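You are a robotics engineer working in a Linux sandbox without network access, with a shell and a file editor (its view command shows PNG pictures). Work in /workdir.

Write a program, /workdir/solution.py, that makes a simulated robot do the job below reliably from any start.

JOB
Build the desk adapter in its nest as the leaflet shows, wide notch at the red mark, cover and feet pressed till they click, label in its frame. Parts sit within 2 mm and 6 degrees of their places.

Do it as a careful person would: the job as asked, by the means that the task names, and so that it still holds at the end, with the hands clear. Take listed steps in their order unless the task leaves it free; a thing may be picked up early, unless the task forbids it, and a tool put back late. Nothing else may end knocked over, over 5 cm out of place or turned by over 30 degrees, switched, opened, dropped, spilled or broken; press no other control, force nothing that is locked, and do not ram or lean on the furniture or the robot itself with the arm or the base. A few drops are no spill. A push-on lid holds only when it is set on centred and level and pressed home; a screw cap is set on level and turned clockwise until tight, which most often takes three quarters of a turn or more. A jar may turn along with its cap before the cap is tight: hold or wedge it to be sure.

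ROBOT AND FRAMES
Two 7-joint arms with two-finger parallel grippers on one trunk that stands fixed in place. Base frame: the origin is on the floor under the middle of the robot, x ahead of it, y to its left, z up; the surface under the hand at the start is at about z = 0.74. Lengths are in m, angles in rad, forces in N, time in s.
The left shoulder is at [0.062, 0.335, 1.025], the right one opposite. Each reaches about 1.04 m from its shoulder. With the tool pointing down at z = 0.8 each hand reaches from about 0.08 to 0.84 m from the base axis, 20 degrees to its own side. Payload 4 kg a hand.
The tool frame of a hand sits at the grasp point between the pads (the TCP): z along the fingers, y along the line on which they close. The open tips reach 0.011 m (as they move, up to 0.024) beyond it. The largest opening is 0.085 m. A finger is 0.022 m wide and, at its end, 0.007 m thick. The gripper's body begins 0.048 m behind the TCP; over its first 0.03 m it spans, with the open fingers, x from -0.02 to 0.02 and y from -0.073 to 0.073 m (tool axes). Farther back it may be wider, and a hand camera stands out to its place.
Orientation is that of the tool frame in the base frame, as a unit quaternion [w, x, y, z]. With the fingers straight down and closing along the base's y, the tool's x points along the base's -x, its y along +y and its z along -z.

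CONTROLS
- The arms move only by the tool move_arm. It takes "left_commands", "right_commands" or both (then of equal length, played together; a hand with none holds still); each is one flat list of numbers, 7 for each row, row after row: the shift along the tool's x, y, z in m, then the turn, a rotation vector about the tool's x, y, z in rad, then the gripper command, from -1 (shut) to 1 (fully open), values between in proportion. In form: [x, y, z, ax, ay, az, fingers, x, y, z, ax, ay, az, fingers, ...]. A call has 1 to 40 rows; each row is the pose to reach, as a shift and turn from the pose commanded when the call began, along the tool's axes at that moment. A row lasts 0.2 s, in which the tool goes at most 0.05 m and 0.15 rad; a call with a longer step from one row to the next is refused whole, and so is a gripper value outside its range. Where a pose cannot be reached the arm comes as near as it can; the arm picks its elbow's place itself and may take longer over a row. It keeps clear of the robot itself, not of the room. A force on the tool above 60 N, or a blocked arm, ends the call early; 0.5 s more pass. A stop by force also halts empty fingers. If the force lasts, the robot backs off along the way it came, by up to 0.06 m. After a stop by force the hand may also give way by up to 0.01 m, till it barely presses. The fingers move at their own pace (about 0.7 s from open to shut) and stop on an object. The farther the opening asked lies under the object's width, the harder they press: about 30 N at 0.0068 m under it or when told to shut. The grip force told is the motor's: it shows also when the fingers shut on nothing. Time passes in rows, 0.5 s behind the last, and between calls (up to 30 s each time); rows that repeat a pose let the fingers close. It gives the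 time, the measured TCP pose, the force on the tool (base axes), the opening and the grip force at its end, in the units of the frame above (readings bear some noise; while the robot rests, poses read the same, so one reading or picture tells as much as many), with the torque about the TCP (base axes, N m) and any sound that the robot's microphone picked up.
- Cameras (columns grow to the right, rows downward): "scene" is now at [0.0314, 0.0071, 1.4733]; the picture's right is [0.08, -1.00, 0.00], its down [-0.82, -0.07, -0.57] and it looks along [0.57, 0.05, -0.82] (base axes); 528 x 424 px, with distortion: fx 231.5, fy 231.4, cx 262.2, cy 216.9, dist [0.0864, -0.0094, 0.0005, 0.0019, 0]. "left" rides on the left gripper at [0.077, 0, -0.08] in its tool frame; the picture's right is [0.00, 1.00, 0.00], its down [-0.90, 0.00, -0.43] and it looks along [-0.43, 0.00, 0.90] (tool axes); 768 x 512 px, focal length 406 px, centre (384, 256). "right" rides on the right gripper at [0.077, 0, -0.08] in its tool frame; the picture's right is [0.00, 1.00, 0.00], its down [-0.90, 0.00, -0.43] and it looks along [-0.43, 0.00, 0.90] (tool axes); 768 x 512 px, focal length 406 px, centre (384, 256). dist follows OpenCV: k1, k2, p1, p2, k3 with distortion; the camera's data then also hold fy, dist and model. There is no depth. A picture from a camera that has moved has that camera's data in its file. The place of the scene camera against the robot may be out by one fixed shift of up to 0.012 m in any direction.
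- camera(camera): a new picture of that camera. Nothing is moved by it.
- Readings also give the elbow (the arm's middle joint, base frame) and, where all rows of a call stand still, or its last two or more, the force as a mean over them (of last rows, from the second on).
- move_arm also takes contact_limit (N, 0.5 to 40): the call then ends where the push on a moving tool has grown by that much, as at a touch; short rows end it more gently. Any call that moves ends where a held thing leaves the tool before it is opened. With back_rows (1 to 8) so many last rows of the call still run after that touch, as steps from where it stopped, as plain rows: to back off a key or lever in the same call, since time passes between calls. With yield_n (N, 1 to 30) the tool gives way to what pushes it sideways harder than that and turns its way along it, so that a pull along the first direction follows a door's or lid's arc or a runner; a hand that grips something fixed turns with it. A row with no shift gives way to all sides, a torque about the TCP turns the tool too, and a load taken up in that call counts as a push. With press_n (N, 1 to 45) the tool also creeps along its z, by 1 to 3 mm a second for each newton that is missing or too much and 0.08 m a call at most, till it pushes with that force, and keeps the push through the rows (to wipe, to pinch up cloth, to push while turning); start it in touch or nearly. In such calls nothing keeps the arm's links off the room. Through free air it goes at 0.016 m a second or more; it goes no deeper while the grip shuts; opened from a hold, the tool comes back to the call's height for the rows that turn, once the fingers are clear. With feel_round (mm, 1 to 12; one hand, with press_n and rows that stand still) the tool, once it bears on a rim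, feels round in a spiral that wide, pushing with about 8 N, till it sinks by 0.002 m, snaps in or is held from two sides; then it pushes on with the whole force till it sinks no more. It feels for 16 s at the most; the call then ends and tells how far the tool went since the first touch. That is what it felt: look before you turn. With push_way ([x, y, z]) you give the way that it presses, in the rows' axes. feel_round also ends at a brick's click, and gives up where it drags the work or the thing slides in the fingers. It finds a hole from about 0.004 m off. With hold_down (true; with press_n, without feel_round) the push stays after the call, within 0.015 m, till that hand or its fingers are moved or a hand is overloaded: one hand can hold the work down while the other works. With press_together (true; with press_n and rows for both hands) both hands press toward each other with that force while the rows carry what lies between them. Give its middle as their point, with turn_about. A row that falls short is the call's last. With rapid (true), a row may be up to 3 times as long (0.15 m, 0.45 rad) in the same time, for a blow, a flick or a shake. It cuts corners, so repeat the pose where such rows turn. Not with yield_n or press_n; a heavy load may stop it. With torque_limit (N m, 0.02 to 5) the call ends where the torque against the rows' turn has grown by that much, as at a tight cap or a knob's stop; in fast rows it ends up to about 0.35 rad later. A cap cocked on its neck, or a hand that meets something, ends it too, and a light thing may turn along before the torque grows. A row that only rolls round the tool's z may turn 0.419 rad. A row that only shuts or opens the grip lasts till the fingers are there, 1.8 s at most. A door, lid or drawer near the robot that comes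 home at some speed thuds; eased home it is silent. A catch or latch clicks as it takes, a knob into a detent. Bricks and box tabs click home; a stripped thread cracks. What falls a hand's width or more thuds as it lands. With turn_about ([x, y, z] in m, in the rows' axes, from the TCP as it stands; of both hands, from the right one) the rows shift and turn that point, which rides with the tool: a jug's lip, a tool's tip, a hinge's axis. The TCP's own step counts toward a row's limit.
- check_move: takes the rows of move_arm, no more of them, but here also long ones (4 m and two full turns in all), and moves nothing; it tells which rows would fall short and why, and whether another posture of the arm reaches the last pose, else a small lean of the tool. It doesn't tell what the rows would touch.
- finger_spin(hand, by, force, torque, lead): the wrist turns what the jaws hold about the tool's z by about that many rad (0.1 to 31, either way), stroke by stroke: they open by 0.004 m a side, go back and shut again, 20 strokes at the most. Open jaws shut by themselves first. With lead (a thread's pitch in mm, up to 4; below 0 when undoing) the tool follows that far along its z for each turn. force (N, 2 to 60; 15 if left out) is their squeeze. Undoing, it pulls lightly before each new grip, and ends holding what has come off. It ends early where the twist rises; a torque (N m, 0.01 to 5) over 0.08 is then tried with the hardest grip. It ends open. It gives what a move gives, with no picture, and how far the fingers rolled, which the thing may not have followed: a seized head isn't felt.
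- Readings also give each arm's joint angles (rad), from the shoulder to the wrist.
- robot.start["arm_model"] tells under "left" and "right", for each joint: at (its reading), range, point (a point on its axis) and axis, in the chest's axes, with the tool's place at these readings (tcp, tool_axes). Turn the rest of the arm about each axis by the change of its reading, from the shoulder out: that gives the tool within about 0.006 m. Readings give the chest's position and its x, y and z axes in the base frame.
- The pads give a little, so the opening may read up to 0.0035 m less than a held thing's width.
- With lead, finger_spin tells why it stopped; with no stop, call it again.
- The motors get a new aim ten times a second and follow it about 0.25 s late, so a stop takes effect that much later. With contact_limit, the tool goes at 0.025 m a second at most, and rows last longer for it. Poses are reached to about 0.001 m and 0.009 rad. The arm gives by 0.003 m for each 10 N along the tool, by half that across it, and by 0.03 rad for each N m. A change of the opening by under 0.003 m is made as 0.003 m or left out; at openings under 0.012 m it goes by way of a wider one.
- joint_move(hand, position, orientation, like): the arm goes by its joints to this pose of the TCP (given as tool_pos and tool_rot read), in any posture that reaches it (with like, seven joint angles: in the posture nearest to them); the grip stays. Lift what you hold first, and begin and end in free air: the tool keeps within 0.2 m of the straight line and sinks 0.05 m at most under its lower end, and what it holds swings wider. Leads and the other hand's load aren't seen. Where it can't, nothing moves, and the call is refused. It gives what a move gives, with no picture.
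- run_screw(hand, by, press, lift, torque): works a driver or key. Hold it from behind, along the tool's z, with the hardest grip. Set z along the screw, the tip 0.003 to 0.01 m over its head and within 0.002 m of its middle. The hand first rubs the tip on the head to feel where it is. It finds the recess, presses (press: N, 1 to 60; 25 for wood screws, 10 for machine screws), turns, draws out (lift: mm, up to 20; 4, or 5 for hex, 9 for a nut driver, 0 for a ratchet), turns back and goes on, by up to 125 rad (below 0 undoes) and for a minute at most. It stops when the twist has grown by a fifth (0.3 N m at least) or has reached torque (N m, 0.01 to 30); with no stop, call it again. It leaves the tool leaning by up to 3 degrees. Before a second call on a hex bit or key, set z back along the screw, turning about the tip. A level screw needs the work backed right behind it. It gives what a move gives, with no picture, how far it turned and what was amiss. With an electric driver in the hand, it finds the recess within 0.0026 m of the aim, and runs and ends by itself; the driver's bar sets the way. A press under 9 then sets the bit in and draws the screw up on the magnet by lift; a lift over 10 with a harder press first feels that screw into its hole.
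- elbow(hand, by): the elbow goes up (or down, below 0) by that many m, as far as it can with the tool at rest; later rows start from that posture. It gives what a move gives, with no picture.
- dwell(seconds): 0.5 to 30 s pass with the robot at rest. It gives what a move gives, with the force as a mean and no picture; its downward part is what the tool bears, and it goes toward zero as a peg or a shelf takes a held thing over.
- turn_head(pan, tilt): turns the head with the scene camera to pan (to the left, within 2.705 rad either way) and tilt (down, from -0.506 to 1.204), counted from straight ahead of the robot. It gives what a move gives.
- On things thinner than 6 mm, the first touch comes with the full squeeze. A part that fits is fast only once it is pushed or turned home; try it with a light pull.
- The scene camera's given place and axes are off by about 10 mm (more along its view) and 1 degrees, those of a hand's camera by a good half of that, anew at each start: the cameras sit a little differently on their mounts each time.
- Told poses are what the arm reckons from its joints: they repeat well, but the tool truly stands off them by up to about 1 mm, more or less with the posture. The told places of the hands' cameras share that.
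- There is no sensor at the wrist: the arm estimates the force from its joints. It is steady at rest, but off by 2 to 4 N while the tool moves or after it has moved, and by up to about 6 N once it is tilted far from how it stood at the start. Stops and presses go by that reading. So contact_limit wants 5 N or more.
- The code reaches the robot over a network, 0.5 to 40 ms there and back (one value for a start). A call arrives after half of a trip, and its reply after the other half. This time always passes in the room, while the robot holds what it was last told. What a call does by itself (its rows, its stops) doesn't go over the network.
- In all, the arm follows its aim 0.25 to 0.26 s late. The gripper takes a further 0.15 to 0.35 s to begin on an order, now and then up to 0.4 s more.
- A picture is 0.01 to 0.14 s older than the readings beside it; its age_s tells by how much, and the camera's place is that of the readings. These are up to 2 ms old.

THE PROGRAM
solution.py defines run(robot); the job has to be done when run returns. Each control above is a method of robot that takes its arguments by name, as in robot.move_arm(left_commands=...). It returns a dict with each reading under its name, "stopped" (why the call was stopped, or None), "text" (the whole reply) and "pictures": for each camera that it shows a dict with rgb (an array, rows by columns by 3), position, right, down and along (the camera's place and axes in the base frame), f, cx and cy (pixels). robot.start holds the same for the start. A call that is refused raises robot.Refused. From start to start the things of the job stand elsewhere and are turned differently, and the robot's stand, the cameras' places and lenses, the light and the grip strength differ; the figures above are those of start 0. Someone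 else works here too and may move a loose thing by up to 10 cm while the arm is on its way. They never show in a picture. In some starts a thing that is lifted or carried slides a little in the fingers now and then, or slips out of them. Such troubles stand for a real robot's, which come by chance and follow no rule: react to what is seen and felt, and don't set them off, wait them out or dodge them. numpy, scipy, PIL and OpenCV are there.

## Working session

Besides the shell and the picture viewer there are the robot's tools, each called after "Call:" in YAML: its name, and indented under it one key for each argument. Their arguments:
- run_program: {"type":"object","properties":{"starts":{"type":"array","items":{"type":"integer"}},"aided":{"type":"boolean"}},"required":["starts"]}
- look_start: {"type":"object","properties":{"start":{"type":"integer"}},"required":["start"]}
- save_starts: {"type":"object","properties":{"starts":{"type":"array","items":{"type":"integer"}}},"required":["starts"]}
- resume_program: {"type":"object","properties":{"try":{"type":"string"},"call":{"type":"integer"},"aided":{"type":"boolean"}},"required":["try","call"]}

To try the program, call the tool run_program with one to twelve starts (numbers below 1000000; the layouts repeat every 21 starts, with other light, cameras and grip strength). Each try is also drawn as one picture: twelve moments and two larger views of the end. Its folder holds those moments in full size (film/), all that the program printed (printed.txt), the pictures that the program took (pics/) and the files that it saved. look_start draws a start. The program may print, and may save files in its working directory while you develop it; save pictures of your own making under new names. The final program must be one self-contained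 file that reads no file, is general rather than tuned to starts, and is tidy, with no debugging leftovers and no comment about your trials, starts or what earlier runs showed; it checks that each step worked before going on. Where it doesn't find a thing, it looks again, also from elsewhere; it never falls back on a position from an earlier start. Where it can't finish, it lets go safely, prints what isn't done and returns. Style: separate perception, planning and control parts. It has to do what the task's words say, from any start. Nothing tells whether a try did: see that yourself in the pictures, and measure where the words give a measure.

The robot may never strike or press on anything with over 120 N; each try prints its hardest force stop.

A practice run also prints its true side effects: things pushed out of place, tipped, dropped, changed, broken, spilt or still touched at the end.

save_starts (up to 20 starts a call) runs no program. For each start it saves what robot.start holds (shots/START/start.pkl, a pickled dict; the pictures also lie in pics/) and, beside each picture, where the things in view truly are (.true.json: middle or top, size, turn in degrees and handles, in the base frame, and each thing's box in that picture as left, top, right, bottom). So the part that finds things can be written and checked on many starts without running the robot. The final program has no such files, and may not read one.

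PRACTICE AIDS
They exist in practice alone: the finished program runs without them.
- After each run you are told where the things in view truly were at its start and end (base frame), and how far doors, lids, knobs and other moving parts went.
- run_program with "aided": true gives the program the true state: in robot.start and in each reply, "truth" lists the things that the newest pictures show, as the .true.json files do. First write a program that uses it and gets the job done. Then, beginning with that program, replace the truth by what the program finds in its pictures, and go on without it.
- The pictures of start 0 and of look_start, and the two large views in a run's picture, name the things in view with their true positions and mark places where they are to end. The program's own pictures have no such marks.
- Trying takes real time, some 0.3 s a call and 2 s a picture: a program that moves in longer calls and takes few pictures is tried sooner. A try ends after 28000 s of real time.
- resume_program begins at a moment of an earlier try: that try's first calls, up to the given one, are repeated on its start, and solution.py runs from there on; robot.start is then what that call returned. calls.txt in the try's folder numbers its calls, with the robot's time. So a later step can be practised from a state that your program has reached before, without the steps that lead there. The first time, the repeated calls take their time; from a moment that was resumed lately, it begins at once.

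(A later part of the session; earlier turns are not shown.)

View /workdir/dev/v.png

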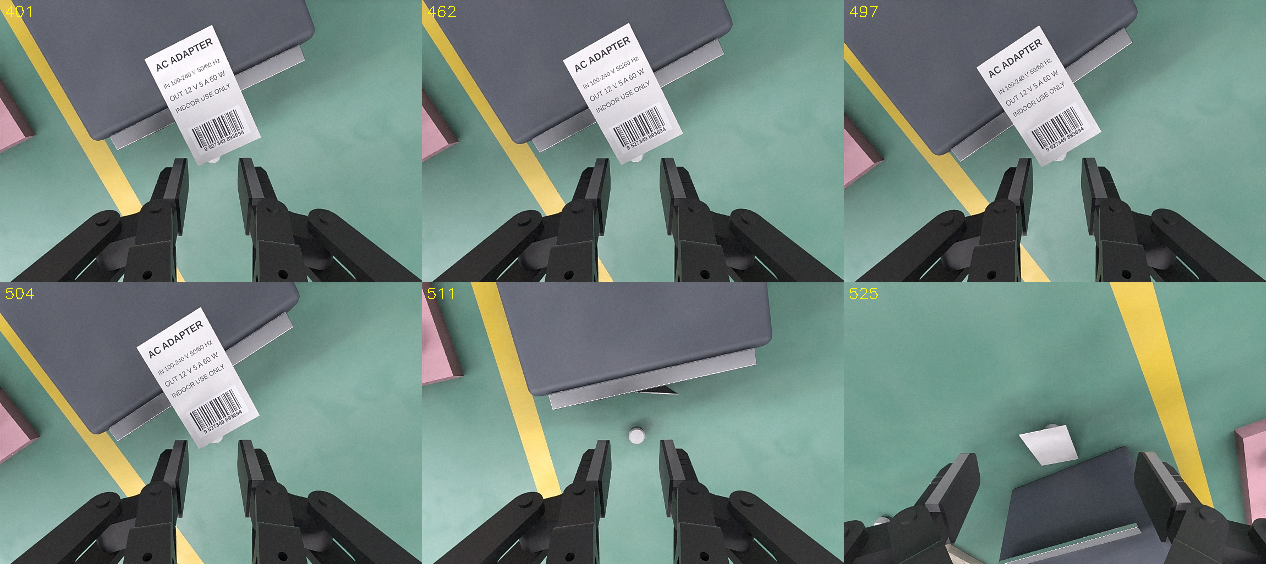

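```bash
cd /workdir/dev; wc -l src/*; cat src/41_grips.py
```

```text
   112 src/00_geometry.py
   122 src/10_shape.py
   220 src/11_models.py
    84 src/12_kinds.py
    39 src/13_room.py
   204 src/20_vision.py
   165 src/21_find.py
   167 src/22_bench.py
   193 src/23_close.py
    73 src/40_linkage.py
   330 src/41_grips.py
   137 src/60_arm.py
   217 src/61_hands.py
   119 src/62_label.py
   230 src/80_job.py
  2412 total
HOVER = 0.05  # height over a grip from which the hand looks and comes down
LEANS = np.array([0, 8, -8, 15, -15, 22, -22, 30, -30, 38, -38]) * DEG


@dataclass(eq=False)
class Move:
    """One carry of a thing by one hand."""
    side: str
    thing: Thing
    start: np.ndarray  # the thing's pose, as that one of its equal poses to which the grip applies
    grip: np.ndarray  # the tool's pose in the frame of the held thing
    width: float
    opening: float
    goal: np.ndarray
    final: bool = True
    rough: bool = False  # whether the thing may turn in the jaws as they close

    @property
    def take(self):
        return self.start @ self.grip


@dataclass(eq=False)
class Rake:
    """A pull that brings a thing nearer: the tool's poses at its beginning and at its end."""
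    side: str
    thing: Thing
    begin: np.ndarray
    end: np.ndarray
    opening: float = 0.025


@dataclass(eq=False)
class Pinch:
    """How the label is carried: by which hand, watched by which, and the tool's pose in the label's frame."""
    side: str
    watcher: str
    grip: np.ndarray
    edge: float  # the sign of the label's x at the edge that is held
    opening: float = 0.016

    @property
    def far(self):
        """The middle of the edge that isn't held, in the label's frame."""
        return frame(-self.edge * LABEL.face[0] * EX)

    def slanted(self, place):
        """The label with its far edge on its place, and the held edge high enough for the lower finger."""
        return place @ self.far @ frame(R=turn(-self.edge * 22 * DEG * EY)) @ inv(self.far)

    def watcher_axes(self, T):
        return hand_axes(yaw_of(T) + np.pi * (self.edge < 0), 25 * DEG)

    def watching(self, T):
        """The watcher's tool pose with its camera straight over a label at T, leaning away from the other hand."""
        R = self.watcher_axes(T)
        return frame(T[:3, 3] + 0.18 * EZ - R @ MOUNT[:3, 3], R)


def fingertip_on(point, R):
    """The tool pose with the axes R in which the shut finger tips, whose corners are round, stand on this point."""
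    corner = -5.8 * MM * np.sign(round(R[2, 0], 2)) * R[:, 0] + (tip_beyond(0) - 5.1 * MM) * R[:, 2]
    return frame(point - corner + 5.1 * MM * EZ, R)


def equal_poses(kind, T):
    """The poses that can't be told from T. A round thing that lies has only two with its x level."""
    if kind.alike == 0 and abs(T[2, 2]) < 0.95:
        T = T @ flat(0, 0, 0, np.arctan2(-T[2, 0], T[2, 1]))
    count = kind.alike or (16 if abs(T[2, 2]) >= 0.95 else 2)
    return [T @ flat(0, 0, 0, 2 * np.pi * k / count) for k in range(count)]


def pad_drop(R, width):
    """How far the pads reach under the middle of their ends when the tool has these axes."""
    across, along = abs(R[2, 0]), abs(R[2, 2])
    return 5.8 * MM * across + 5.1 * MM * (np.hypot(across, along) - along) + (width / 2 + 7 * MM) * abs(R[2, 1])


SEATS = grid((0.008, 0.001), (0.006, 0.00025)) + [0, 0.006]  # across the pads, and behind their ends


def seat_grip(kind, R, width, start, goal, level):
    """The deepest grip with the tool's axes R that keeps the pads off what is under the thing at both ends.

    Returns it in the thing's frame, with how well it holds, and how far over the goal it has to let go.
    """
    centre, spare = EZ * kind.hold[0], []
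    for T in (start, goal):
        axes = T[:3, :3] @ R
        if tilt_of(T) < 0.3 and T[2, 3] > level + kind.stand - 3.5 * MM:
            room = kind.hold[0] - kind.hold[1]
        else:
            room = centre @ T[2, :3] - (solid_points(kind) @ T[2, :3]).min() - 0.7 * MM
        spare.append(room - pad_drop(axes, width) + SEATS @ axes[2, [0, 2]])
    drop = np.maximum(0, -spare[1])
    fits = (spare[0] >= 0) & (drop <= (5 * MM if tilt_of(goal) > 0.3 else 0))
    merit = np.where(fits, SEATS[:, 1] - 0.6 * abs(SEATS[:, 0]) - 0.8 * drop, -np.inf)
    across, depth = SEATS[merit.argmax()]
    return frame(centre + across * R[:, 0] + (depth - tip_beyond(width) - MM) * R[:, 2], R), merit.max(), drop[merit.argmax()]


class Planner:
    """Chooses hands, grips, views and ways among the things on the bench."""

    def __init__(self, bench, linkages):
        self.bench, self.linkages = bench, linkages

    def room(self, T, width, *but):
        balls = balls_at(T, hand_balls(round(width, 3)))
        return min(clearance(balls, self.bench.solids(*but)), (balls[:, 2] - balls[:, 3]).min() - self.bench.level + MM)

    def opening(self, T, width, thing):
        """The opening round a thing of this width that leaves the fingers room both inside and outside."""
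        solids = self.bench.solids(thing)
        return width + max(mm(16, 11, 6), key=lambda extra: extra / 10 + min(
            extra / 2, clearance(balls_at(T, hand_balls(round(width + extra, 3))), solids)))

    def effort(self, side, T):
        """How hard it is for this arm to come down to the tool pose T."""
        linkage = self.linkages[side]
        if T[2, 2] > -0.4:
            return np.inf
        return max(linkage.strain(T), linkage.strain(raised(T, 0.03))) ** 2 + (tilt_of(-T) / (35 * DEG)) ** 2

    def options(self, thing, goals, axes):
        """Hands and grips that reach both the thing and one of the goals, whatever may be in the way."""
        kind, starts = thing.kind, equal_poses(thing.kind, thing.T)
        whole = LEANS if tilt_of(thing.T) + tilt_of(goals[0]) < 0.3 else np.arange(-180, 180, 10) * DEG
        for side, axis, back, lean in itertools.product(self.linkages, axes, (0, np.pi)[:1 + (kind.alike == 1)], whole):
            R = hand_axes(np.pi / 2 * (1 - axis) + back, lean)
            rough = frame(EZ * kind.hold[0] - 0.018 * R[:, 2], R)
            ends = [(self.effort(side, P @ rough), P) for P in goals if (P @ rough)[2, 2] < -0.4]
            ends = sorted((end for end in ends if end[0] < np.inf), key=lambda end: end[0])
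            for T in starts if ends else ():
                cost = self.effort(side, T @ rough)
                if cost < np.inf:
                    yield cost + ends[0][0], side, axis, R, T, ends

    def carry_to(self, thing, goals, axes):
        """The best move of the thing to one of the goals, and its cost; None if there is none."""
        kind, best = thing.kind, (np.inf, None)
        options = sorted(self.options(thing, goals, axes), key=lambda option: option[0])
        for shallower, (cost, side, axis, R, T, ends) in itertools.product((0, 1.3 * MM, 2.6 * MM), options):
            cost += shallower / MM
            if cost >= best[0]:
                continue
            width = kind.widths[axis]
            grip, merit, drop = seat_grip(kind, R, width, T, ends[0][1], self.bench.level)
            grip = backed(grip, shallower)
            if merit == -np.inf:
                continue
            opening = self.opening(T @ grip, width, thing)
            room = min(self.room(T @ grip, opening, thing), self.room(T @ grip, width, thing), 4 * MM)
            if room < 0.5 * MM:
                continue
            cost += (4 * MM - room) / (2 * MM) + 2 * (room < 1.2 * MM) + (width + 0.016 - opening) / 0.01
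            cost += max(0, 3 * MM - merit) / (3 * MM)
            for effort, P in ((effort, raised(P, drop)) for effort, P in ends):
                if cost + effort - ends[0][0] < best[0] and self.room(P @ grip, width + 0.005, thing) > 0:
                    best = cost + effort - ends[0][0], Move(side, thing, T, grip, width, opening, P)
        return best

    def rough_grips(self, thing):
        """Hands and tool poses that close on a small thing from any side, each with its cost and the width to span."""
        points, height = thing.points, thing.bottom + 0.7 * MM
        heights = [higher for higher in mm(0, 1.5, 3, 7, 12) if higher < max(4 * MM, (thing.top - height) / 2)]
        for side, heading, lean in itertools.product(self.linkages, np.arange(24) * 15 * DEG, LEANS):
            R = hand_axes(heading, lean)
            across = (points - thing.middle) @ R[:, 1]
            width, centre = np.ptp(across), thing.middle + (across.max() + across.min()) / 2 * R[:, 1]
            if width > 0.06:
                continue
            take = backed(frame((*centre[:2], height + pad_drop(R, width)), R), tip_beyond(width) + MM)
            cost = self.effort(side, take) + width / (5 * MM)
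            if cost < np.inf:
                for aside, higher in itertools.product(np.array([0, 0.2, -0.2, 0.4, -0.4]) * min(width, 0.025), heights):
                    shift = turn(EZ * heading) @ [aside, 0, higher]
                    yield cost + (abs(aside) + higher) / (4 * MM), side, frame(shift) @ take, width

    def retrieve(self, thing):
        """A move that takes a small thing out of a tight or awkward place to a free spot; None if there is none."""
        lying = frame(-thing.middle * [1, 1, 0] - thing.bottom * EZ) @ thing.T
        goals = [flat(*spot, k * np.pi / 4) @ lying for spot in self.free_spots(thing) for k in range(8)]
        best = np.inf, None
        for cost, side, take, width in sorted(self.rough_grips(thing), key=lambda option: option[0]):
            if cost >= best[0]:
                break
            room, grip = min(self.room(take, opening, thing) for opening in (width + 7 * MM, width)), inv(thing.T) @ take
            cost += max(0, 3 * MM - room) / MM
            if room > 0.3 * MM and cost < best[0]:
                reached = [goal for goal in goals if self.can_reach(side, goal @ grip, width + 7 * MM, thing)]
                if reached:
                    goal = min(reached, key=lambda goal: self.effort(side, goal @ grip))
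                    best = cost, Move(side, thing, thing.T, grip, width, width + 7 * MM, goal, final=False, rough=True)
        return best[1]

    def rake(self, thing):
        """A way to hook the fingers in or behind a thing and to draw it nearer; None if there is none."""
        side, linkage = min(self.linkages.items(), key=lambda item: norm(item[1].shoulder - thing.middle))
        bearing = np.arctan2(*(thing.middle - linkage.shoulder)[1::-1])
        body = balls_at(thing.T, shape_balls(thing.kind.shape))
        for length, aside in itertools.product((0.09, 0.06, 0.035), np.array([0, 15, -15, 30, -30]) * DEG):
            out = turn(EZ * (bearing + aside)) @ EX
            if min(clearance(body - [*out * s, 0], self.bench.solids(thing)) for s in np.linspace(0, length, 6)) < 4 * MM:
                continue
            for beyond, lean in itertools.product(np.arange(0, 0.1, 0.005), np.array([22, 30, 38, 46]) * DEG):
                R = hand_axes(bearing + aside, lean)
                tip = np.r_[(thing.middle + beyond * out)[:2], self.bench.level + 6 * MM + pad_drop(R, Rake.opening)]
                begin = frame(tip - (tip_beyond(Rake.opening) + MM) * R[:, 2], R)
                end = frame(-out * length) @ begin
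                if self.effort(side, begin) < 2.2 and self.room(end, Rake.opening, thing) > 3 * MM and \
                        min(self.room(raised(begin, height), Rake.opening) for height in (0, 0.01, 0.02)) > 2 * MM:
                    return Rake(side, thing, begin, end)
        return None

    def pressing(self, point):
        """The hand and the tool pose that best set the shut finger tips on a point."""
        poses = [fingertip_on(point, hand_axes(heading, lean)) for heading in np.arange(4) * np.pi / 2 for lean in LEANS]
        return min(itertools.product(self.linkages, poses), key=lambda pair: self.effort(*pair))

    def pinch(self, label, place):
        """How one hand, held level, takes the label by a long edge while the other watches; None if it can't."""
        best = np.inf, None
        for side, angle, y in itertools.product(self.linkages, np.array([0, 10, 20, 30]) * DEG, mm(-18, -21)):
            other = next(name for name in self.linkages if name != side)
            edge = np.sign((self.linkages[side].shoulder - self.linkages[other].shoulder) @ label.T[:3, 0])
            along = np.array([-edge * np.cos(angle), np.sin(angle), 0])
            R = np.stack([np.cross(edge * EZ, along), edge * EZ, along], 1)
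            pinch = Pinch(side, other, frame([edge * 10 * MM, y, 0.7 * MM] - tip_beyond(0) * along, R), edge)
            take, give = label.T @ pinch.grip, pinch.slanted(place) @ pinch.grip
            room = min(self.room(backed(take, back), pinch.opening, label, self.bench.the(FEEDER)) for back in (0, 0.02, 0.04))
            cost = sum(self.linkages[side].strain(T) for T in (take, backed(take, 0.04), give, backed(give, 0.04)))
            cost += sum(self.linkages[other].strain(pinch.watching(T)) for T in (label.T, place))
            cost += angle + (y < -20 * MM) / 2 + max(0, 1 - room / (8 * MM))
            cost += abs(self.linkages[side].angles(take)[4] - self.linkages[side].angles(give)[4]) ** 2
            if room > 3 * MM and self.room(take, pinch.opening, label) > MM and self.room(give, 0, label) > 0:
                best = min(best, (cost, pinch), key=lambda pair: pair[0])
        return best[1]

    def can_reach(self, side, T, width, thing):
        """Whether the hand that holds this thing can go to T."""
        return self.effort(side, T) < np.inf and self.room(T, width, thing) > -0.5 * MM

    def free_spots(self, thing):
        """Bare places on the bench, well away from all else, nearest to the middle between the arms first."""
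        bench, reach = self.bench, norm(thing.kind.shape.bounds[1, :2]) + 0.025
        left = norm((bench.cells - thing.middle)[..., :2], axis=-1) < reach
        gaps = cv2.distanceTransform(np.uint8((bench.bare > 0.5) | left), cv2.DIST_L2, 3) * 5 * MM
        middle = np.mean([linkage.shoulder for linkage in self.linkages.values()], 0) + 0.4 * EX
        spots = []
        for cell in sorted(bench.cells[gaps > reach], key=lambda cell: norm(cell - middle)):
            if all(norm(cell - spot) > 0.06 for spot in spots) and \
                    clearance(np.r_[cell, reach][None], bench.solids(thing)) > 0 and len(spots) < 5:
                spots.append(cell)
        return spots

    def relay(self, thing, step, tumble):
        """The best move that lays the thing down this way up on a free spot, and its cost."""
        kind, place = thing.kind, self.bench.place_for(step)
        rests = [flat(*spot[:2], 0, yaw_of(place) + k * np.pi / 4) @ resting(kind, self.bench.level, tumble)
                 for spot in self.free_spots(thing) for k in range(8)]
        if tumble == (0, 0) and kind.alike:
            rests = [T for T in rests if self.may_go_on(thing, T, step)]
        cost, move = self.carry_to(thing, rests, np.flatnonzero(kind.widths)) if rests else (np.inf, None)
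        return cost, move and replace(move, final=False)

    def may_go_on(self, thing, T, step):
        """Whether the thing, laid down at T, could then be set in its place with ease."""
        before, thing.T = thing.T, T
        cost = self.carry_to(thing, equal_poses(thing.kind, self.bench.place_for(step)), [step.jaws])[0]
        thing.T = before
        return cost < 2

    def next_move(self, thing, step):
        """The move that sets the thing in its place, or else one that rights it in part or brings it nearer."""
        cost, move = self.carry_to(thing, equal_poses(thing.kind, self.bench.place_for(step)), [step.jaws])
        if cost < 4:
            return move
        relays = []
        for tumble in ((0, 0), *thing.kind.tumbles):
            gain = tilt_of(thing.T) / DEG - norm(tumble)
            extra, relay = self.relay(thing, step, tumble) if gain > -20 else (np.inf, None)
            if relay and (gain > 20 or extra < cost - 3):
                relays.append((extra + (norm(tumble) / 45) ** 2 + 10 * (gain <= 20), relay))
        if relays:
            return min(relays, key=lambda pair: pair[0])[1]
        return move or self.retrieve(thing) or (self.rake(thing) if self.bench.carries(thing) else None)

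    def put_aside(self, side, load):
        """Where the held thing can be stood on the bench as it is now held; None if nowhere."""
        thing = load.thing
        rests = [flat(*spot[:2], height, k * np.pi / 4) @ resting(thing.kind, self.bench.level)
                 for height in (0, 3 * MM, 6 * MM) for spot in self.free_spots(thing) for k in range(8)]
        rests = [T for T in rests if self.can_reach(side, T @ inv(load.pose), load.width, thing)]
        return min(rests, key=lambda T: self.effort(side, T @ inv(load.pose)) + 300 * T[2, 3], default=None)

    def rest_pose(self, side):
        """Where a hand waits, out of the other's way."""
        shoulder = self.linkages[side].shoulder
        return frame(shoulder + [0.32, 0.12 * np.sign(shoulder[1]), -0.03], hand_axes(0))

    def view(self, point, eyes, arms, width=WIDEST):
        """The arm and the tool pose that best show the point from one of these eye points."""
        options = []
        for eye, heading, lean in itertools.product(eyes, np.arange(12) * 30 * DEG, np.array([-25, -10, 10, 25]) * DEG):
            R = hand_axes(heading, lean)
            T = frame(eye - R @ MOUNT[:3, 3], R)
            right, down, along = unit(carry(inv(T @ MOUNT), point))
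            if abs(right) < 0.3 and -0.3 < down < 0.15 and along > 0:
                options += [(arm.linkage.strain(T) ** 2 + abs(arm.linkage.posture(T)[2] - arm.roll) / 3 + abs(lean)
                             + np.hypot(right, down) + rank, arm, T) for rank, arm in enumerate(arms)]
        for cost, arm, T in sorted(options, key=lambda option: option[0]):
            if cost < np.inf and self.room(T, width) > 12 * MM:
                return arm, T
        return None, None

    def way(self, arm, T, load=None):
        """Poses that lead up, across and down to T, as low as is safe."""
        linkage, balls = arm.linkage, hand_balls(round(max(arm.opening, arm.width), 3))
        if load:
            balls = np.r_[balls, balls_at(load.pose, shape_balls(load.thing.kind.shape))]
        solids, ends = self.bench.solids(load and load.thing), (arm.aim, T)
        for height in min(end[2, 3] for end in ends) + np.arange(0, 0.3, 0.015):
            high = [linkage.within(raised(end, max(0.0, height - end[2, 3]))) for end in ends]
            across = [linkage.within(pose) for pose in linkage.sweep(*high, arm.roll)]
            if all(clearance(there, solids, rough=True) > 10 * MM and (there[:, 2] - there[:, 3]).min() > self.bench.level + 0.028
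                   for there in (balls_at(pose, balls) for pose in across)):
                break
        return [*across, T]
```

```bash
cd /workdir/dev; cat src/61_hands.py
```

```text
SQUEEZE = 7 * MM  # how far under a thing's width the jaws are told to close


class Hands:
    """Both arms at work: one moves while the other waits aside."""

    def __init__(self, robot, bench):
        self.arms = {side: Arm(robot, side) for side in ('left', 'right')}
        self.bench, self.planner = bench, Planner(bench, {side: arm.linkage for side, arm in self.arms.items()})
        self.last = self.arms['left']

    def travel(self, arm, T):
        """Goes to T over all that is known to stand in the way, and higher if it meets something else."""
        for attempt in range(3):
            if arm.tangled and (attempt or not arm.load):
                clear = arm.linkage.within(raised(arm.aim, max(0, self.bench.level + 0.24 - arm.aim[2, 3])))
                arm.follow([clear], speed=0.12)
                arm.unfold(self.planner.rest_pose(arm.side))
            if arm.follow(self.planner.way(arm, T, arm.load)):
                return True
            self.rise(arm, 0.03)
        return False

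    def park(self, arm):
        T = self.planner.rest_pose(arm.side)
        if gap_between(arm.aim, T)[0] > 0.02:
            self.travel(arm, T)

    def go(self, arm, T, opening=None):
        for other in self.arms.values():
            if other is not arm:
                self.park(other)
        self.last, arm.opening = arm, arm.opening if opening is None else opening
        return self.travel(arm, T)

    def look(self, point, eyes):
        """A picture of the point from one of these eye points, by the hand that is nearer; None if none gets there."""
        arms = sorted(self.arms.values(), key=lambda arm: norm(arm.linkage.shoulder - point) - 0.08 * (arm is self.last))
        arm, T = self.planner.view(point, eyes, arms)
        if arm is None:
            return None
        self.go(arm, T, WIDEST)
        return arm.picture()

    def rise(self, arm, height=HOVER, speed=0.08):
        arm.follow([arm.linkage.within(raised(arm.aim, height))], speed=speed)

    def let_go(self, arm):
        arm.load = None
        arm.grip(min(WIDEST, arm.width + 6 * MM))
        self.rise(arm)

    def come_down(self, arm, T, over, sink=0.0):
        """Goes down to T, or up to `sink` lower, feeling its way from this height over it. Returns whether it got there."""
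        arm.follow([raised(T, over)], speed=0.08)
        if not arm.probe([raised(stepped(T, arm.lag), -sink)], 7, 0.015 if sink else 0.025):
            return arm.pose[2, 3] < T[2, 3] + 1.5 * MM
        if gap_between(arm.pose, T)[0] > MM and not sink:
            arm.follow([stepped(T, arm.lag)])
        return True

    def reach_for(self, arm, move):
        """Comes down round the thing, after a last look at it. Returns whether it is between the open fingers."""
        thing, bench = move.thing, self.bench
        self.go(arm, arm.linkage.within(raised(move.take, HOVER)), move.opening)
        picture = arm.picture()
        bench.update([picture])
        seen = judge(picture, thing.kind, move.start, 5 * MM, 0.1 if thing.kind.alike else 0, bench.screens(thing))
        if thing not in bench.things or seen.score < LEAST_SCORE - 0.1 or gap_between(seen.T, move.start)[0] > 6 * MM:
            return False
        thing.T = move.start = seen.T
        if self.planner.room(move.take, move.opening, thing) < -MM:
            return False
        tips = balls_at(move.take, hand_balls(round(move.width, 3)))[:, 2].min()
        shallow = thing.top - tips < 4 * MM or thing.kind is FOOT and tilt_of(thing.T) > 2
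        sink = tips - thing.bottom + 2.5 * MM if shallow else 0.0  # there the tips have to go right down
        if not self.come_down(arm, move.take, max(0.01, thing.top + 0.03 - move.take[2, 3]), sink):
            self.rise(arm)
            return False
        return True

    def pick_up(self, move):
        """Grips the thing and lifts it. Returns whether it has it."""
        arm = self.arms[move.side]
        if not self.reach_for(arm, move):
            return False
        arm.grip(0.0 if move.rough else move.width - SQUEEZE)
        width = max(arm.width + 1.5 * MM, 7 * MM) if move.rough else move.width
        if not arm.holds(width):
            self.let_go(arm)
            return False
        picture = arm.picture()
        arm.load = Load(move.thing, width, frame(step_between(arm.pose, move.take)[:3] * [1, 0, 1]) @ inv(move.grip))
        if not move.rough:
            arm.load.first_sight(picture, self.bench.screens(move.thing))
        self.rise(arm, 0.015, 0.05)
        return True

    def rake(self, rake):
        arm = self.arms[rake.side]
        self.go(arm, arm.linkage.within(raised(rake.begin, HOVER)), rake.opening)
        if self.come_down(arm, rake.begin, 0.03):
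            arm.probe([rake.end], 10, 0.025)
            pulled = (arm.pose - rake.begin)[:3, 3] * [1, 1, 0]
            arm.follow([frame(-unit(pulled) * 6 * MM) @ arm.aim], speed=0.05)
            rake.thing.T = frame(pulled - unit(pulled) * 8 * MM) @ rake.thing.T
        self.rise(arm)

    def sight_load(self, arm):
        picture = arm.picture()
        arm.load.sight(picture, self.bench.screens(arm.load.thing))
        return picture

    def lay_down(self, arm, goal):
        """Sets the held thing down on the bench."""
        self.go(arm, raised(goal @ inv(arm.load.pose), 0.03))
        self.sight_load(arm)
        thing, T = arm.load.thing, goal @ inv(arm.load.pose)
        arm.follow([raised(T, 8 * MM)], speed=0.05)
        arm.probe([raised(stepped(T, arm.lag), -2 * MM)], 5)
        self.let_go(arm)
        thing.T = raised(thing.T, self.bench.level - thing.bottom)

    def put_aside(self, arm):
        """Gets rid of the held thing: on a bare spot of the bench if it can, else gently where it is."""
        goal = self.planner.put_aside(arm.side, arm.load)
        if goal is not None:
            self.lay_down(arm, goal)
        else:
            arm.probe([raised(arm.aim, -0.12)], 5, 0.025)
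            self.let_go(arm)

    def sight_both(self, arm, step):
        """Sees the held thing and the nest in one picture. Returns the thing's place."""
        sight_work(self.bench, self.sight_load(arm))
        return self.bench.place_for(step, near=arm.load.thing.T)

    def line_up(self, arm, step, height):
        """Steers the held thing by sight to this height over its place. Returns the tool's aim for the place itself.

        Returns None if the hand doesn't get there, or the thing has slid so far that the fingers would find no room.
        """
        lags = []
        for first in (True, False):
            T = self.sight_both(arm, step) @ inv(arm.load.pose)
            lags.append(arm.lag)
            aim = stepped(T, np.mean(lags, 0))
            if not self.planner.can_reach(arm.side, raised(T, step.spare), arm.load.width, arm.load.thing) or \
                    first and not arm.follow([raised(aim, height)], speed=0.03):
                return None
        return aim

    def still_over(self, arm, step, spare):
        """How far the held thing stands over its place, 0 once that is under `spare` or it has clicked;
        whether it has gone in with one end; and how far it stands aside."""
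        place = self.sight_both(arm, step)
        height, off = proud(step.kind.shape, arm.load.thing.T, place), (arm.load.thing.T - place)[:3, 3]
        return 0.0 if arm.clicked or height < spare else height, height > off[2] + 1.5 * MM, norm(off[:2])

    def lower_in(self, arm, step):
        """Lowers the held thing and pushes it home. Where it catches, lifts it a little to aim anew, or feels round.

        Returns whether it is down.
        """
        wall = self.bench.the(step.base).T[:3, :3] @ step.wall
        course = [(step.entry + 2 * MM, -wall), (step.entry - MM, -wall), (step.entry / 2, wall), (-2 * MM, 0 * wall)]
        height, spare = step.entry + 4 * MM, step.snap + step.spare
        for attempt in range(6):
            aim = self.line_up(arm, step, height + 3 * MM)
            if aim is None:
                return False
            arm.probe([frame(shift + EZ * z) @ aim for z, shift in course if z < height], 7, 0.01)
            height, leans, aside = self.still_over(arm, step, spare)
            if not step.guided and aside > (0.8 + 0.15 * attempt) * MM:
                height = max(height, spare / 2)
            for _ in range(2):
                if height and step.guided and (attempt or leans):
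                    arm.feel_in(2, 13)
                    height = self.still_over(arm, step, spare)[0]
            if step.press and not height and not arm.clicked:
                arm.push(step.press)
                height = 0.0 if arm.clicked else self.still_over(arm, step, 1.2 * MM)[0]
                spare = min(spare, height - 0.5 * MM)
            if not height:
                return True
            self.rise(arm, 3 * MM, 0.03)
        return False

    def set_in(self, arm, step, goal):
        """Sets the held thing in its place and lets go. Returns False, still holding it, if it won't go down."""
        arm.clicked = False
        if not self.go(arm, raised(goal @ inv(arm.load.pose), step.entry + 0.015)) or not self.lower_in(arm, step):
            self.rise(arm, step.entry + 0.01, 0.03)
            return False
        self.let_go(arm)
        return True

    def press(self, point, force):
        """Presses down on a point with shut finger tips. Returns whether something clicked."""
        side, T = self.planner.pressing(point)
        arm = self.arms[side]
        arm.clicked = False
        self.go(arm, raised(T, 0.025), 0.0)
        arm.follow([raised(T, 7 * MM)], speed=0.08)
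        arm.probe([raised(stepped(T, arm.lag), -6 * MM)], 6, 0.01)
        arm.push(force)
        self.rise(arm)
        return arm.clicked

    def stand_clear(self):
        """Sets down whatever is still held, and takes both hands away from the work."""
        for arm in sorted(self.arms.values(), key=lambda arm: arm is not self.last):
            with suppress(Slipped, arm.robot.Refused):
                if arm.load and arm.load.thing.kind is not LABEL:
                    self.put_aside(arm)
            with suppress(Slipped, arm.robot.Refused):
                self.park(arm)
```

```bash
cd /workdir/dev; cat src/80_job.py src/22_bench.py src/13_room.py
```

```text
# ============================================================================================= Job

SURVEYS = (((0.72, 0.30), (0.48, 0.28), (0.60, 0.06), (0.72, -0.18), (0.48, -0.14)),
           ((0.80, 0.42), (0.60, 0.40), (0.40, 0.10), (0.78, 0.10), (0.60, -0.32), (0.40, -0.28)))
ALL_ROUND = np.arange(12) * 30 * DEG


class GaveUp(Exception):
    pass


class Job:
    def __init__(self, robot):
        self.bench = Bench()
        self.hands = Hands(robot, self.bench)
        self.surveys, self.to_do = 0, [*STEPS, LABEL_STEP]

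    def survey(self):
        """Looks the whole bench over, from other places than the last time."""
        pictures = {arm: [] if self.surveys else [arm.first_picture] for arm in self.hands.arms.values()}
        for x, y in SURVEYS[self.surveys % 2]:
            arm = self.hands.arms['left' if y > 0.05 else 'right']
            self.hands.go(arm, arm.linkage.within(frame((x - 0.036, y, self.bench.level + 0.27), hand_axes(0, 25 * DEG))), WIDEST)
            pictures[arm].append(arm.picture())
        if not self.surveys:
            for arm, own in pictures.items():
                arm.calibrate(own)
        self.bench.map_out(sum(pictures.values(), []), upset=[step.kind for step in STEPS if self.surveys])
        self.surveys += 1

    def look_from(self, point, slant, distance=0.17, headings=ALL_ROUND, earlier=(), thing=None):
        """A picture of the point, from another side than the earlier ones; None if no hand gets there."""
        for tilt, farther in ((slant, 0), (slant / 2, 0.03), (slant + 0.2, 0.08)):
            eyes = [point + (distance + farther) * (turn(EZ * heading) @ turn(EY * tilt) @ EZ) for heading in headings]
            eyes = [eye for eye in eyes if all(unit((eye - point)[:2]) @ unit((p.eye - point)[:2]) < 0.4 for p in earlier)]
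            picture = eyes and self.hands.look(point, self.bench.clearest(eyes, thing) if thing else eyes)
            if picture:
                return picture
        return None

    def look_about(self, kind, point):
        """Looks for a thing that was moved from this point, or has fallen near it."""
        bench, pictures = self.bench, []
        point, wanted = np.r_[point[:2], bench.level], bench.missing(kind)
        while len(pictures) < 2 and (picture := self.look_from(point, 20 * DEG, 0.26, earlier=pictures)):
            pictures.append(picture)
            bench.forget_moved([picture])
            bench.seek(pictures, upset=[kind])
            if bench.missing(kind) < wanted:
                return
        if kind.widths and len(pictures) == 2:
            bench.things += filter(None, [search_near(bench, kind, point, pictures)])

    def orient_cover(self, cover):
        """Finds the cover's wide notch by looking at its ends."""
        evidence = 0.0
        for end, aside in ((1, 0), (-1, 0), (1, 0.5), (-1, 0.5)):
            headings = yaw_of(cover.T) + end * np.pi / 2 + aside + grid((0.3, 0.3))[:, 0]
            picture = self.look_from(carry(cover.T, EY * end * 0.055), 42 * DEG, headings=headings)
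            if picture:
                evidence += notch_evidence(picture, judge(picture, COVER, cover.T, 4 * MM, 0).T)
            if end < 0 and abs(evidence) > 0.8:
                break
        cover.T, cover.margin = cover.T @ flat(0, 0, 0, np.pi * (evidence < 0)), abs(evidence)

    def look_close(self, thing, leniency):
        """Makes sure of a thing from near by. Returns whether it is there."""
        pictures, slant = [], (40 if thing.kind is FOOT or thing.fallen else 18) * DEG
        while len(pictures) < 3 and (picture := self.look_from(thing.middle, slant, earlier=pictures, thing=thing)):
            pictures.append(picture)
            seen = examine(self.bench, thing, pictures)
            thing.T, thing.score, thing.margin = seen.T, seen.score, seen.margin
            sure = seen.score > SURE_SCORE and (seen.margin > 0.05 or thing.kind is COVER)
            if len(pictures) > thing.fallen and (sure or seen.score < LEAST_SCORE - 0.15):
                break
        there = thing.score > SURE_SCORE - 0.05 - leniency and not self.bench.is_double(thing)
        if not there:
            self.bench.things.remove(thing)
            self.bench.mistaken.append(thing)
            self.look_about(thing.kind, thing.middle)
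        elif thing.kind is COVER:
            self.orient_cover(thing)
        return there

    def locate(self, kind):
        """A loose thing of this kind, just seen from near by; first any that lies on the work.

        The longer nothing better turns up, the poorer a likeness will do.
        """
        bench = self.bench
        for attempt in range(7):
            if not bench.loose(kind):
                self.survey()
            if not bench.loose(kind):
                bench.mistaken.clear()
                self.look_about(kind, bench.the(NEST).middle)
            thing = max(bench.loose(kind), key=lambda thing: (not bench.carries(thing), thing.score), default=None)
            if thing and self.look_close(thing, 0.025 * attempt):
                return thing
        raise GaveUp(f'the {kind.name} was not found')

    def check(self, arm, thing, step):
        """Looks whether the part sits in its place; if in doubt, from other sides too."""
        pictures, good = [], False
        arm.grip(WIDEST)
        picture = arm.picture()
        while picture:
            sight_work(self.bench, picture, pictures)
            pictures.append(picture)
            good, fit = inspect(self.bench, thing, step, pictures)
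            thing.T, thing.score = fit.T, fit.match
            picture = not good and len(pictures) < 3 and self.look_from(thing.middle, 30 * DEG, earlier=pictures, thing=thing)
        return good

    def is_home(self, thing, step):
        return sits_right(thing.kind, raised(thing.T, -step.snap), self.bench.place_for(step, thing.T))

    def confirm(self, thing, step, clicked):
        """Whether a part that was let go sits in its place. One that still has to click is pressed first."""
        good = self.check(self.hands.last, thing, step)
        for harder in (10, 15):
            if step.press and not clicked and self.is_home(thing, step):
                clicked = self.hands.press(carry(thing.T, EZ * thing.kind.shape.bounds[1, 2]), step.press + harder)
                good = self.check(self.hands.last, thing, step)
        if step.press:
            return clicked or good and proud(thing.kind.shape, thing.T, self.bench.place_for(step, thing.T)) < MM
        return good

    def carry_out(self, move, step):
        """Makes one move toward a step. Returns whether the step is done."""
        hands, arm, thing = self.hands, self.hands.arms[move.side], move.thing
        if isinstance(move, Rake):
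            hands.rake(move)
            self.find_again(thing)
        elif not hands.pick_up(move):
            thing.fallen = True
            if thing not in self.bench.things:
                self.look_about(thing.kind, thing.middle)
            elif thing.score < SURE_SCORE:
                self.survey()
        elif not move.final:
            hands.lay_down(arm, move.goal)
            thing.laid = thing.T if tilt_of(move.goal) > 0.3 else None
            thing.fallen |= thing.laid is not None
            if move.rough:
                self.find_again(thing)
        elif hands.set_in(arm, step, move.goal):
            thing.fallen = True
            return self.confirm(thing, step, arm.clicked)
        else:
            hands.put_aside(arm)
        return False

    def find_again(self, thing):
        self.bench.things.remove(thing)
        self.look_about(thing.kind, thing.middle)

    def advance(self, thing, step):
        """Does the next thing that brings this part to its place. Returns whether it is there."""
        if self.is_home(thing, step) and self.confirm(thing, step, False):
            return True
        move = self.hands.planner.next_move(thing, step)
        try:
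            return bool(move) and self.carry_out(move, step)
        except Slipped as slip:
            self.hands.rise(slip.arm)
            self.find_again(slip.thing)
            return False

    def do(self, step):
        for attempt in range(24):
            if attempt % 8 == 7:
                self.survey()
            thing = self.locate(step.kind)
            if self.advance(thing, step):
                thing.built = True
                return
        raise GaveUp(f'the {step.kind.name} could not be set in')

    def take_label(self):
        """Draws the label off the feeder. Returns the two hands at work with it."""
        bench = self.bench
        for _ in range(4):
            label = Thing(LABEL, self.locate(FEEDER).T @ LABEL_ON_FEEDER)
            bench.things.append(label)
            pinch = self.hands.planner.pinch(label, bench.place_for(LABEL_STEP))
            if pinch:
                work = Labelling(self.hands, label, pinch)
                if work.take():
                    return work
                work.withdraw()
            bench.things.remove(label)
            self.survey()
        raise GaveUp('the label could not be taken off the feeder')

    def stick_label(self):
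        work = self.take_label()
        try:
            laid = work.lay()
        finally:
            work.withdraw()
        if not laid:
            raise GaveUp('the label was lost on its way')
        for y in mm(0, -18, 18):
            self.hands.press(carry(work.label.T, y * EY + MM * EZ), 15)
        if not self.check(self.hands.last, work.label, LABEL_STEP):
            raise GaveUp('the label does not lie true in its frame')

    def build(self):
        self.survey()
        if not self.bench.is_complete():
            self.survey()
        while self.bench.missing(NEST):
            if self.surveys == 4:
                raise GaveUp('the nest was not found')
            self.survey()
        for step in STEPS:
            self.do(step)
            self.to_do.remove(step)
        self.stick_label()
        self.to_do.remove(LABEL_STEP)


def run(robot):
    job = Job(robot)
    try:
        job.build()
    except (GaveUp, Slipped, robot.Refused) as reason:
        print(f'Stopped: {reason}. Not done: {", ".join(step.kind.name for step in job.to_do)}.')
    job.hands.stand_clear()
LEAST_SCORE, SURE_SCORE = 0.55, 0.7
LEAFLET_LEAN = 30 * DEG
BIG_THINGS_FIRST = ((NEST,), (FEEDER,), (SHELL, COVER), (CHANNEL, BOARD), (PAD,), (CAN,), (INLET, BLOCK, FOOT))


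def seen_from_above(pictures, tints, cells):
    """For each cell, how well any picture shows one of these tints there."""
    return np.max([p.look_up(p.likeness(tint), cells) for p in pictures for tint in tints], 0)


def find_leaflet(pictures, level):
    """The leaflet as solids: it stands where the longest white edge meets the mat."""
    cells = bench_cells(2 * MM, level + 4 * MM)
    mat, white = (seen_from_above(pictures, tints, cells) > 0.5 for tints in (['mat'], ['white', 'beige']))
    edge = cells[2:-3][mat[:-5] & white[5:]]
    best = np.zeros((0, 3)), None
    for yaw in grid((0.4, 0.01))[:, 0] if len(edge) else ():
        local = edge @ turn(EZ * yaw)
        counts, bins = np.histogram(local[:, 0], np.arange(0, 1.2, 4 * MM))
        line = local[abs(local[:, 0] - bins[counts.argmax()] - 2 * MM) < 5 * MM]
        best = max(best, (line, yaw), key=lambda pair: len(pair[0]))
    line, yaw = best
    if len(line) < 200:
        return []
    left, right = np.percentile(line[:, 1], [2, 98])
    T, half = flat(0, 0, level, yaw) @ frame((line[:, 0].mean(), (left + right) / 2, 0)), (right - left) / 2 / MM + 15
    return [(box_shape('white', 5, half, 320), T @ frame(R=turn(EY * LEAFLET_LEAN))),
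            (box_shape('white', 100, half, 12), T @ frame(EX * 0.1))]


def find_trays(pictures, level):
    """The pink holders as solids. One that is larger than the pad's is taken to carry tall parts."""
    cells = bench_cells(2 * MM, level + 6 * MM)
    pink = np.uint8(seen_from_above(pictures, ['pink'], cells) > 0.5)
    trays = []
    for outline in cv2.findContours(pink, cv2.RETR_EXTERNAL, cv2.CHAIN_APPROX_SIMPLE)[0]:
        if cv2.contourArea(outline) > 600:
            (x, y), size, angle = cv2.minAreaRect(np.float32(cells[outline[:, 0, 1], outline[:, 0, 0], :2]))
            shape = box_shape('pink', *(np.array(size) / 2 / MM + 2), 45 if max(size) > 0.16 else 11)
            trays.append((shape, flat(x, y, level, angle * DEG)))
    return trays


class Bench:
    """What stands where, as last seen."""

    def __init__(self):
        self.level, self.things, self.fixtures, self.mistaken = 0.74, [], [], []
        self.cells = bench_cells(5 * MM, self.level)
        self.bare = np.zeros(self.cells.shape[:2])

    def loose(self, kind):
        return [thing for thing in self.things if thing.kind is kind and not thing.built]

    def the(self, kind):
        return next((thing for thing in self.things if thing.kind is kind), None)

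    def missing(self, kind):
        return kind.count - sum(thing.kind is kind for thing in self.things)

    def is_complete(self):
        """Whether all things of the job have been found, and none is in doubt."""
        return not any(map(self.missing, sum(BIG_THINGS_FIRST, ()))) and all(thing.score > SURE_SCORE - 0.05 for thing in self.things)

    def shapes(self, *but):
        """The shapes and poses of the things, with the label as long as it lies on its feeder."""
        things = [thing for thing in self.things if thing not in but]
        offered = [(LABEL.shape, thing.T @ LABEL_ON_FEEDER) for thing in things if thing.kind is FEEDER and self.missing(LABEL)]
        return [(thing.kind.shape, thing.T) for thing in things] + offered

    def solids(self, *but):
        return self.shapes(*but) + self.fixtures

    def screens(self, *but):
        """The things as they may hide others."""
        return [(shape, T, 2 * MM if shape is LABEL.shape else 0.5 * MM) for shape, T in self.shapes(*but)]

    def carries(self, thing):
        """Whether the thing lies on the bench itself."""
        return thing.bottom < self.level + 4 * MM

    def clearest(self, eyes, thing):
        """Of these eye points, those from which the least of the thing is hidden."""
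        points = carry(thing.T, thing.kind.shape.corners)
        hidden = [np.any([shape.hides(carry(inv(T), points), carry(inv(T), eye)) for shape, T in self.solids(thing)], 0).sum()
                  for eye in eyes]
        return [eye for eye, count in zip(eyes, hidden) if count <= min(hidden) + 1]

    def place_for(self, step, near=None):
        """Where the part of this step belongs; of its equal poses there, the one nearest to a given pose."""
        place = self.the(step.base).T @ frame(step.place)
        if near is None:
            return place
        twist = yaw_of(inv(place) @ near)
        return place @ flat(0, 0, 0, twist - wrap(twist, 2 * np.pi / step.kind.alike) if step.kind.alike else twist)

    def shift(self, base, T):
        """Takes in that a thing stands at T, with all that is built on it."""
        change, base.T = T @ inv(base.T), T
        for thing in self.things:
            if thing.built and STEP_OF[thing.kind].base is base.kind:
                self.shift(thing, change @ thing.T)

    def is_double(self, thing):
        """Whether another of its kind is known to stand in the thing's place."""
        return any(t is not thing and t.kind is thing.kind and norm(t.middle - thing.middle) < 8 * MM for t in self.things)

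    def is_free(self, thing):
        """Whether the thing stands apart from all that is known, and from what was mistaken for it before."""
        point = np.r_[thing.middle, min(thing.kind.face[:2]) / 2][None]
        refuted = any(t.kind is thing.kind and norm(t.middle - thing.middle) < 0.012 for t in self.mistaken)
        return not refuted and clearance(point, self.solids(), rough=True) > 0

    def check(self, thing, pictures):
        """The thing as fitted anew in the nearest picture that shows it, scored by all that do; None if none does."""
        others, points = self.screens(thing), carry(thing.T, thing.kind.shape.corners)
        showing = [p for p in pictures if p.in_sight(points, [(p.fingers, p.tool, MM), *others]).mean() > 0.7]
        showing.sort(key=lambda p: norm(p.eye - thing.middle))
        seen = [each for each in (judge(p, thing.kind, thing.T, 4 * MM, 0, others) for p in showing[:3]) if each.score]
        if not seen:
            return None
        score = np.median([each.score for each in seen])
        return replace(thing, T=next(each.T for each in seen if each.score >= score - 0.1), score=score)

    def forget_moved(self, pictures):
        """Drops the loose things that these pictures don't show in their places."""
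        for thing in [t for t in self.things if not t.built and t.kind is not NEST]:
            seen = self.check(thing, pictures)
            if seen and seen.score < LEAST_SCORE - 0.12:
                self.things.remove(thing)
            elif seen and gap_between(seen.T, thing.T)[0] > 2 * MM:
                thing.T = seen.T

    def candidates(self, kind, pictures, upset):
        """What may be things of this kind in these pictures, each scored by all that show it."""
        ways = [(0, 0), *(kind.tumbles if upset else ())]
        found = [thing for level in {kind.stand, 0.0} for picture in pictures
                 for thing in find(picture, kind, self.level + level, ways, 2 + kind.count, self.screens(), not level)
                 if thing.score > LEAST_SCORE - 0.1 and self.is_free(thing)]
        checked = [self.check(replace(thing, fallen=upset), pictures) for thing in found]
        return best_of(thing for thing in checked if thing and thing.score > LEAST_SCORE)

    def seek(self, pictures, upset=(), known=()):
        """Adds the missing things that these pictures show; those of the `upset` kinds may lie any way up.

        Things that were `known` before vie with the new finds.
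        """
        for kinds in BIG_THINGS_FIRST:
            found = [thing for kind in filter(self.missing, kinds) for thing in self.candidates(kind, pictures, kind in upset)]
            found += [self.check(thing, pictures) or thing for thing in known if thing.kind in kinds and self.carries(thing)]
            perched = [thing for thing in known if thing.kind in kinds and not self.carries(thing)]
            for thing in sorted(found + perched, key=lambda thing: -thing.score):
                if self.missing(thing.kind) and (not self.is_double(thing) if thing in perched else self.is_free(thing)):
                    self.things.append(thing)

    def update(self, pictures):
        self.forget_moved(pictures)
        self.seek(pictures)

    def map_out(self, pictures, upset):
        """Takes in pictures that cover the bench."""
        self.fixtures = find_leaflet(pictures, self.level) + find_trays(pictures, self.level)
        self.bare = seen_from_above(pictures, ['mat'], self.cells)
        self.forget_moved(pictures)
        known = [thing for thing in self.things if not thing.built and thing.kind is not NEST]
        self.things = [thing for thing in self.things if thing not in known]
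        self.seek(pictures, upset, known)
def clearance(balls, solids, rough=False):
    """The least room between balls (x, y, z, radius) and solids (shape, pose), up to 30 mm."""
    least = 30 * MM
    for shape, T in solids:
        local = (balls[:, :3] - T[:3, 3]) @ T[:3, :3]
        room = norm(local - np.clip(local, *shape.bounds), axis=1) - balls[:, 3]
        near = room < least
        if near.any() and len(shape.boxes) > 1 and not rough:
            local = local[near, None]
            room = norm(local - np.clip(local, shape.boxes[:, 0], shape.boxes[:, 1]), axis=2) - balls[near, 3:]
        least = min(least, room.min())
    return least


def balls_at(T, balls):
    return np.c_[carry(T, balls[:, :3]), balls[:, 3]]


@lru_cache(64)
def hand_balls(width):
    """Balls along the outline of the hand at this opening, in the tool frame."""
    w, end = width / MM / 2, tip_beyond(width) / MM + 1
    pad = [(11, end - 37), (11, end - 5.1), (9.5, end - 1.5), (5.8, end), (0, end)]
    chains = [([(x, w + depth, z) for x, z in pad], 0, 3) for depth in (0.2, 3.4, 6.8)]
    chains += [([(0, w + 11, end - 16), (5, w + 11, end - 16), (5, w + 11, end - 37)], 3, 5),
               ([(8, w + 11, end - 40), (8, w + 26, end - 59), (8, 57 + w / 7, -70 - w / 2)], 9, 8),
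               ([(14, w + 7, end - 52), (14, 13, -84)], 9, 8)]
    balls = [(sx * x, sy * y, z, radius) for path, radius, spacing in chains for a, b in zip(path, path[1:])
             for x, y, z in np.linspace(a, b, int(norm(np.subtract(a, b)) / spacing) + 2) for sx, sy in QUADRANTS]
    balls += [(77, y, -92, 30) for y in (-12, 12)] + [(50, 0, z, 45) for z in (-150, -200)]
    balls += [(0, 0, z, 50) for z in range(-120, -340, -30)]
    return np.unique(np.round(balls, 3), axis=0) * MM


@lru_cache(16)
def shape_balls(shape):
    """Points all through the box that holds a shape."""
    axes = [np.linspace(low, high, int((high - low) / (10 * MM)) + 2) for low, high in shape.bounds.T]
    return np.array(list(itertools.product(*axes, [0.0])))
```

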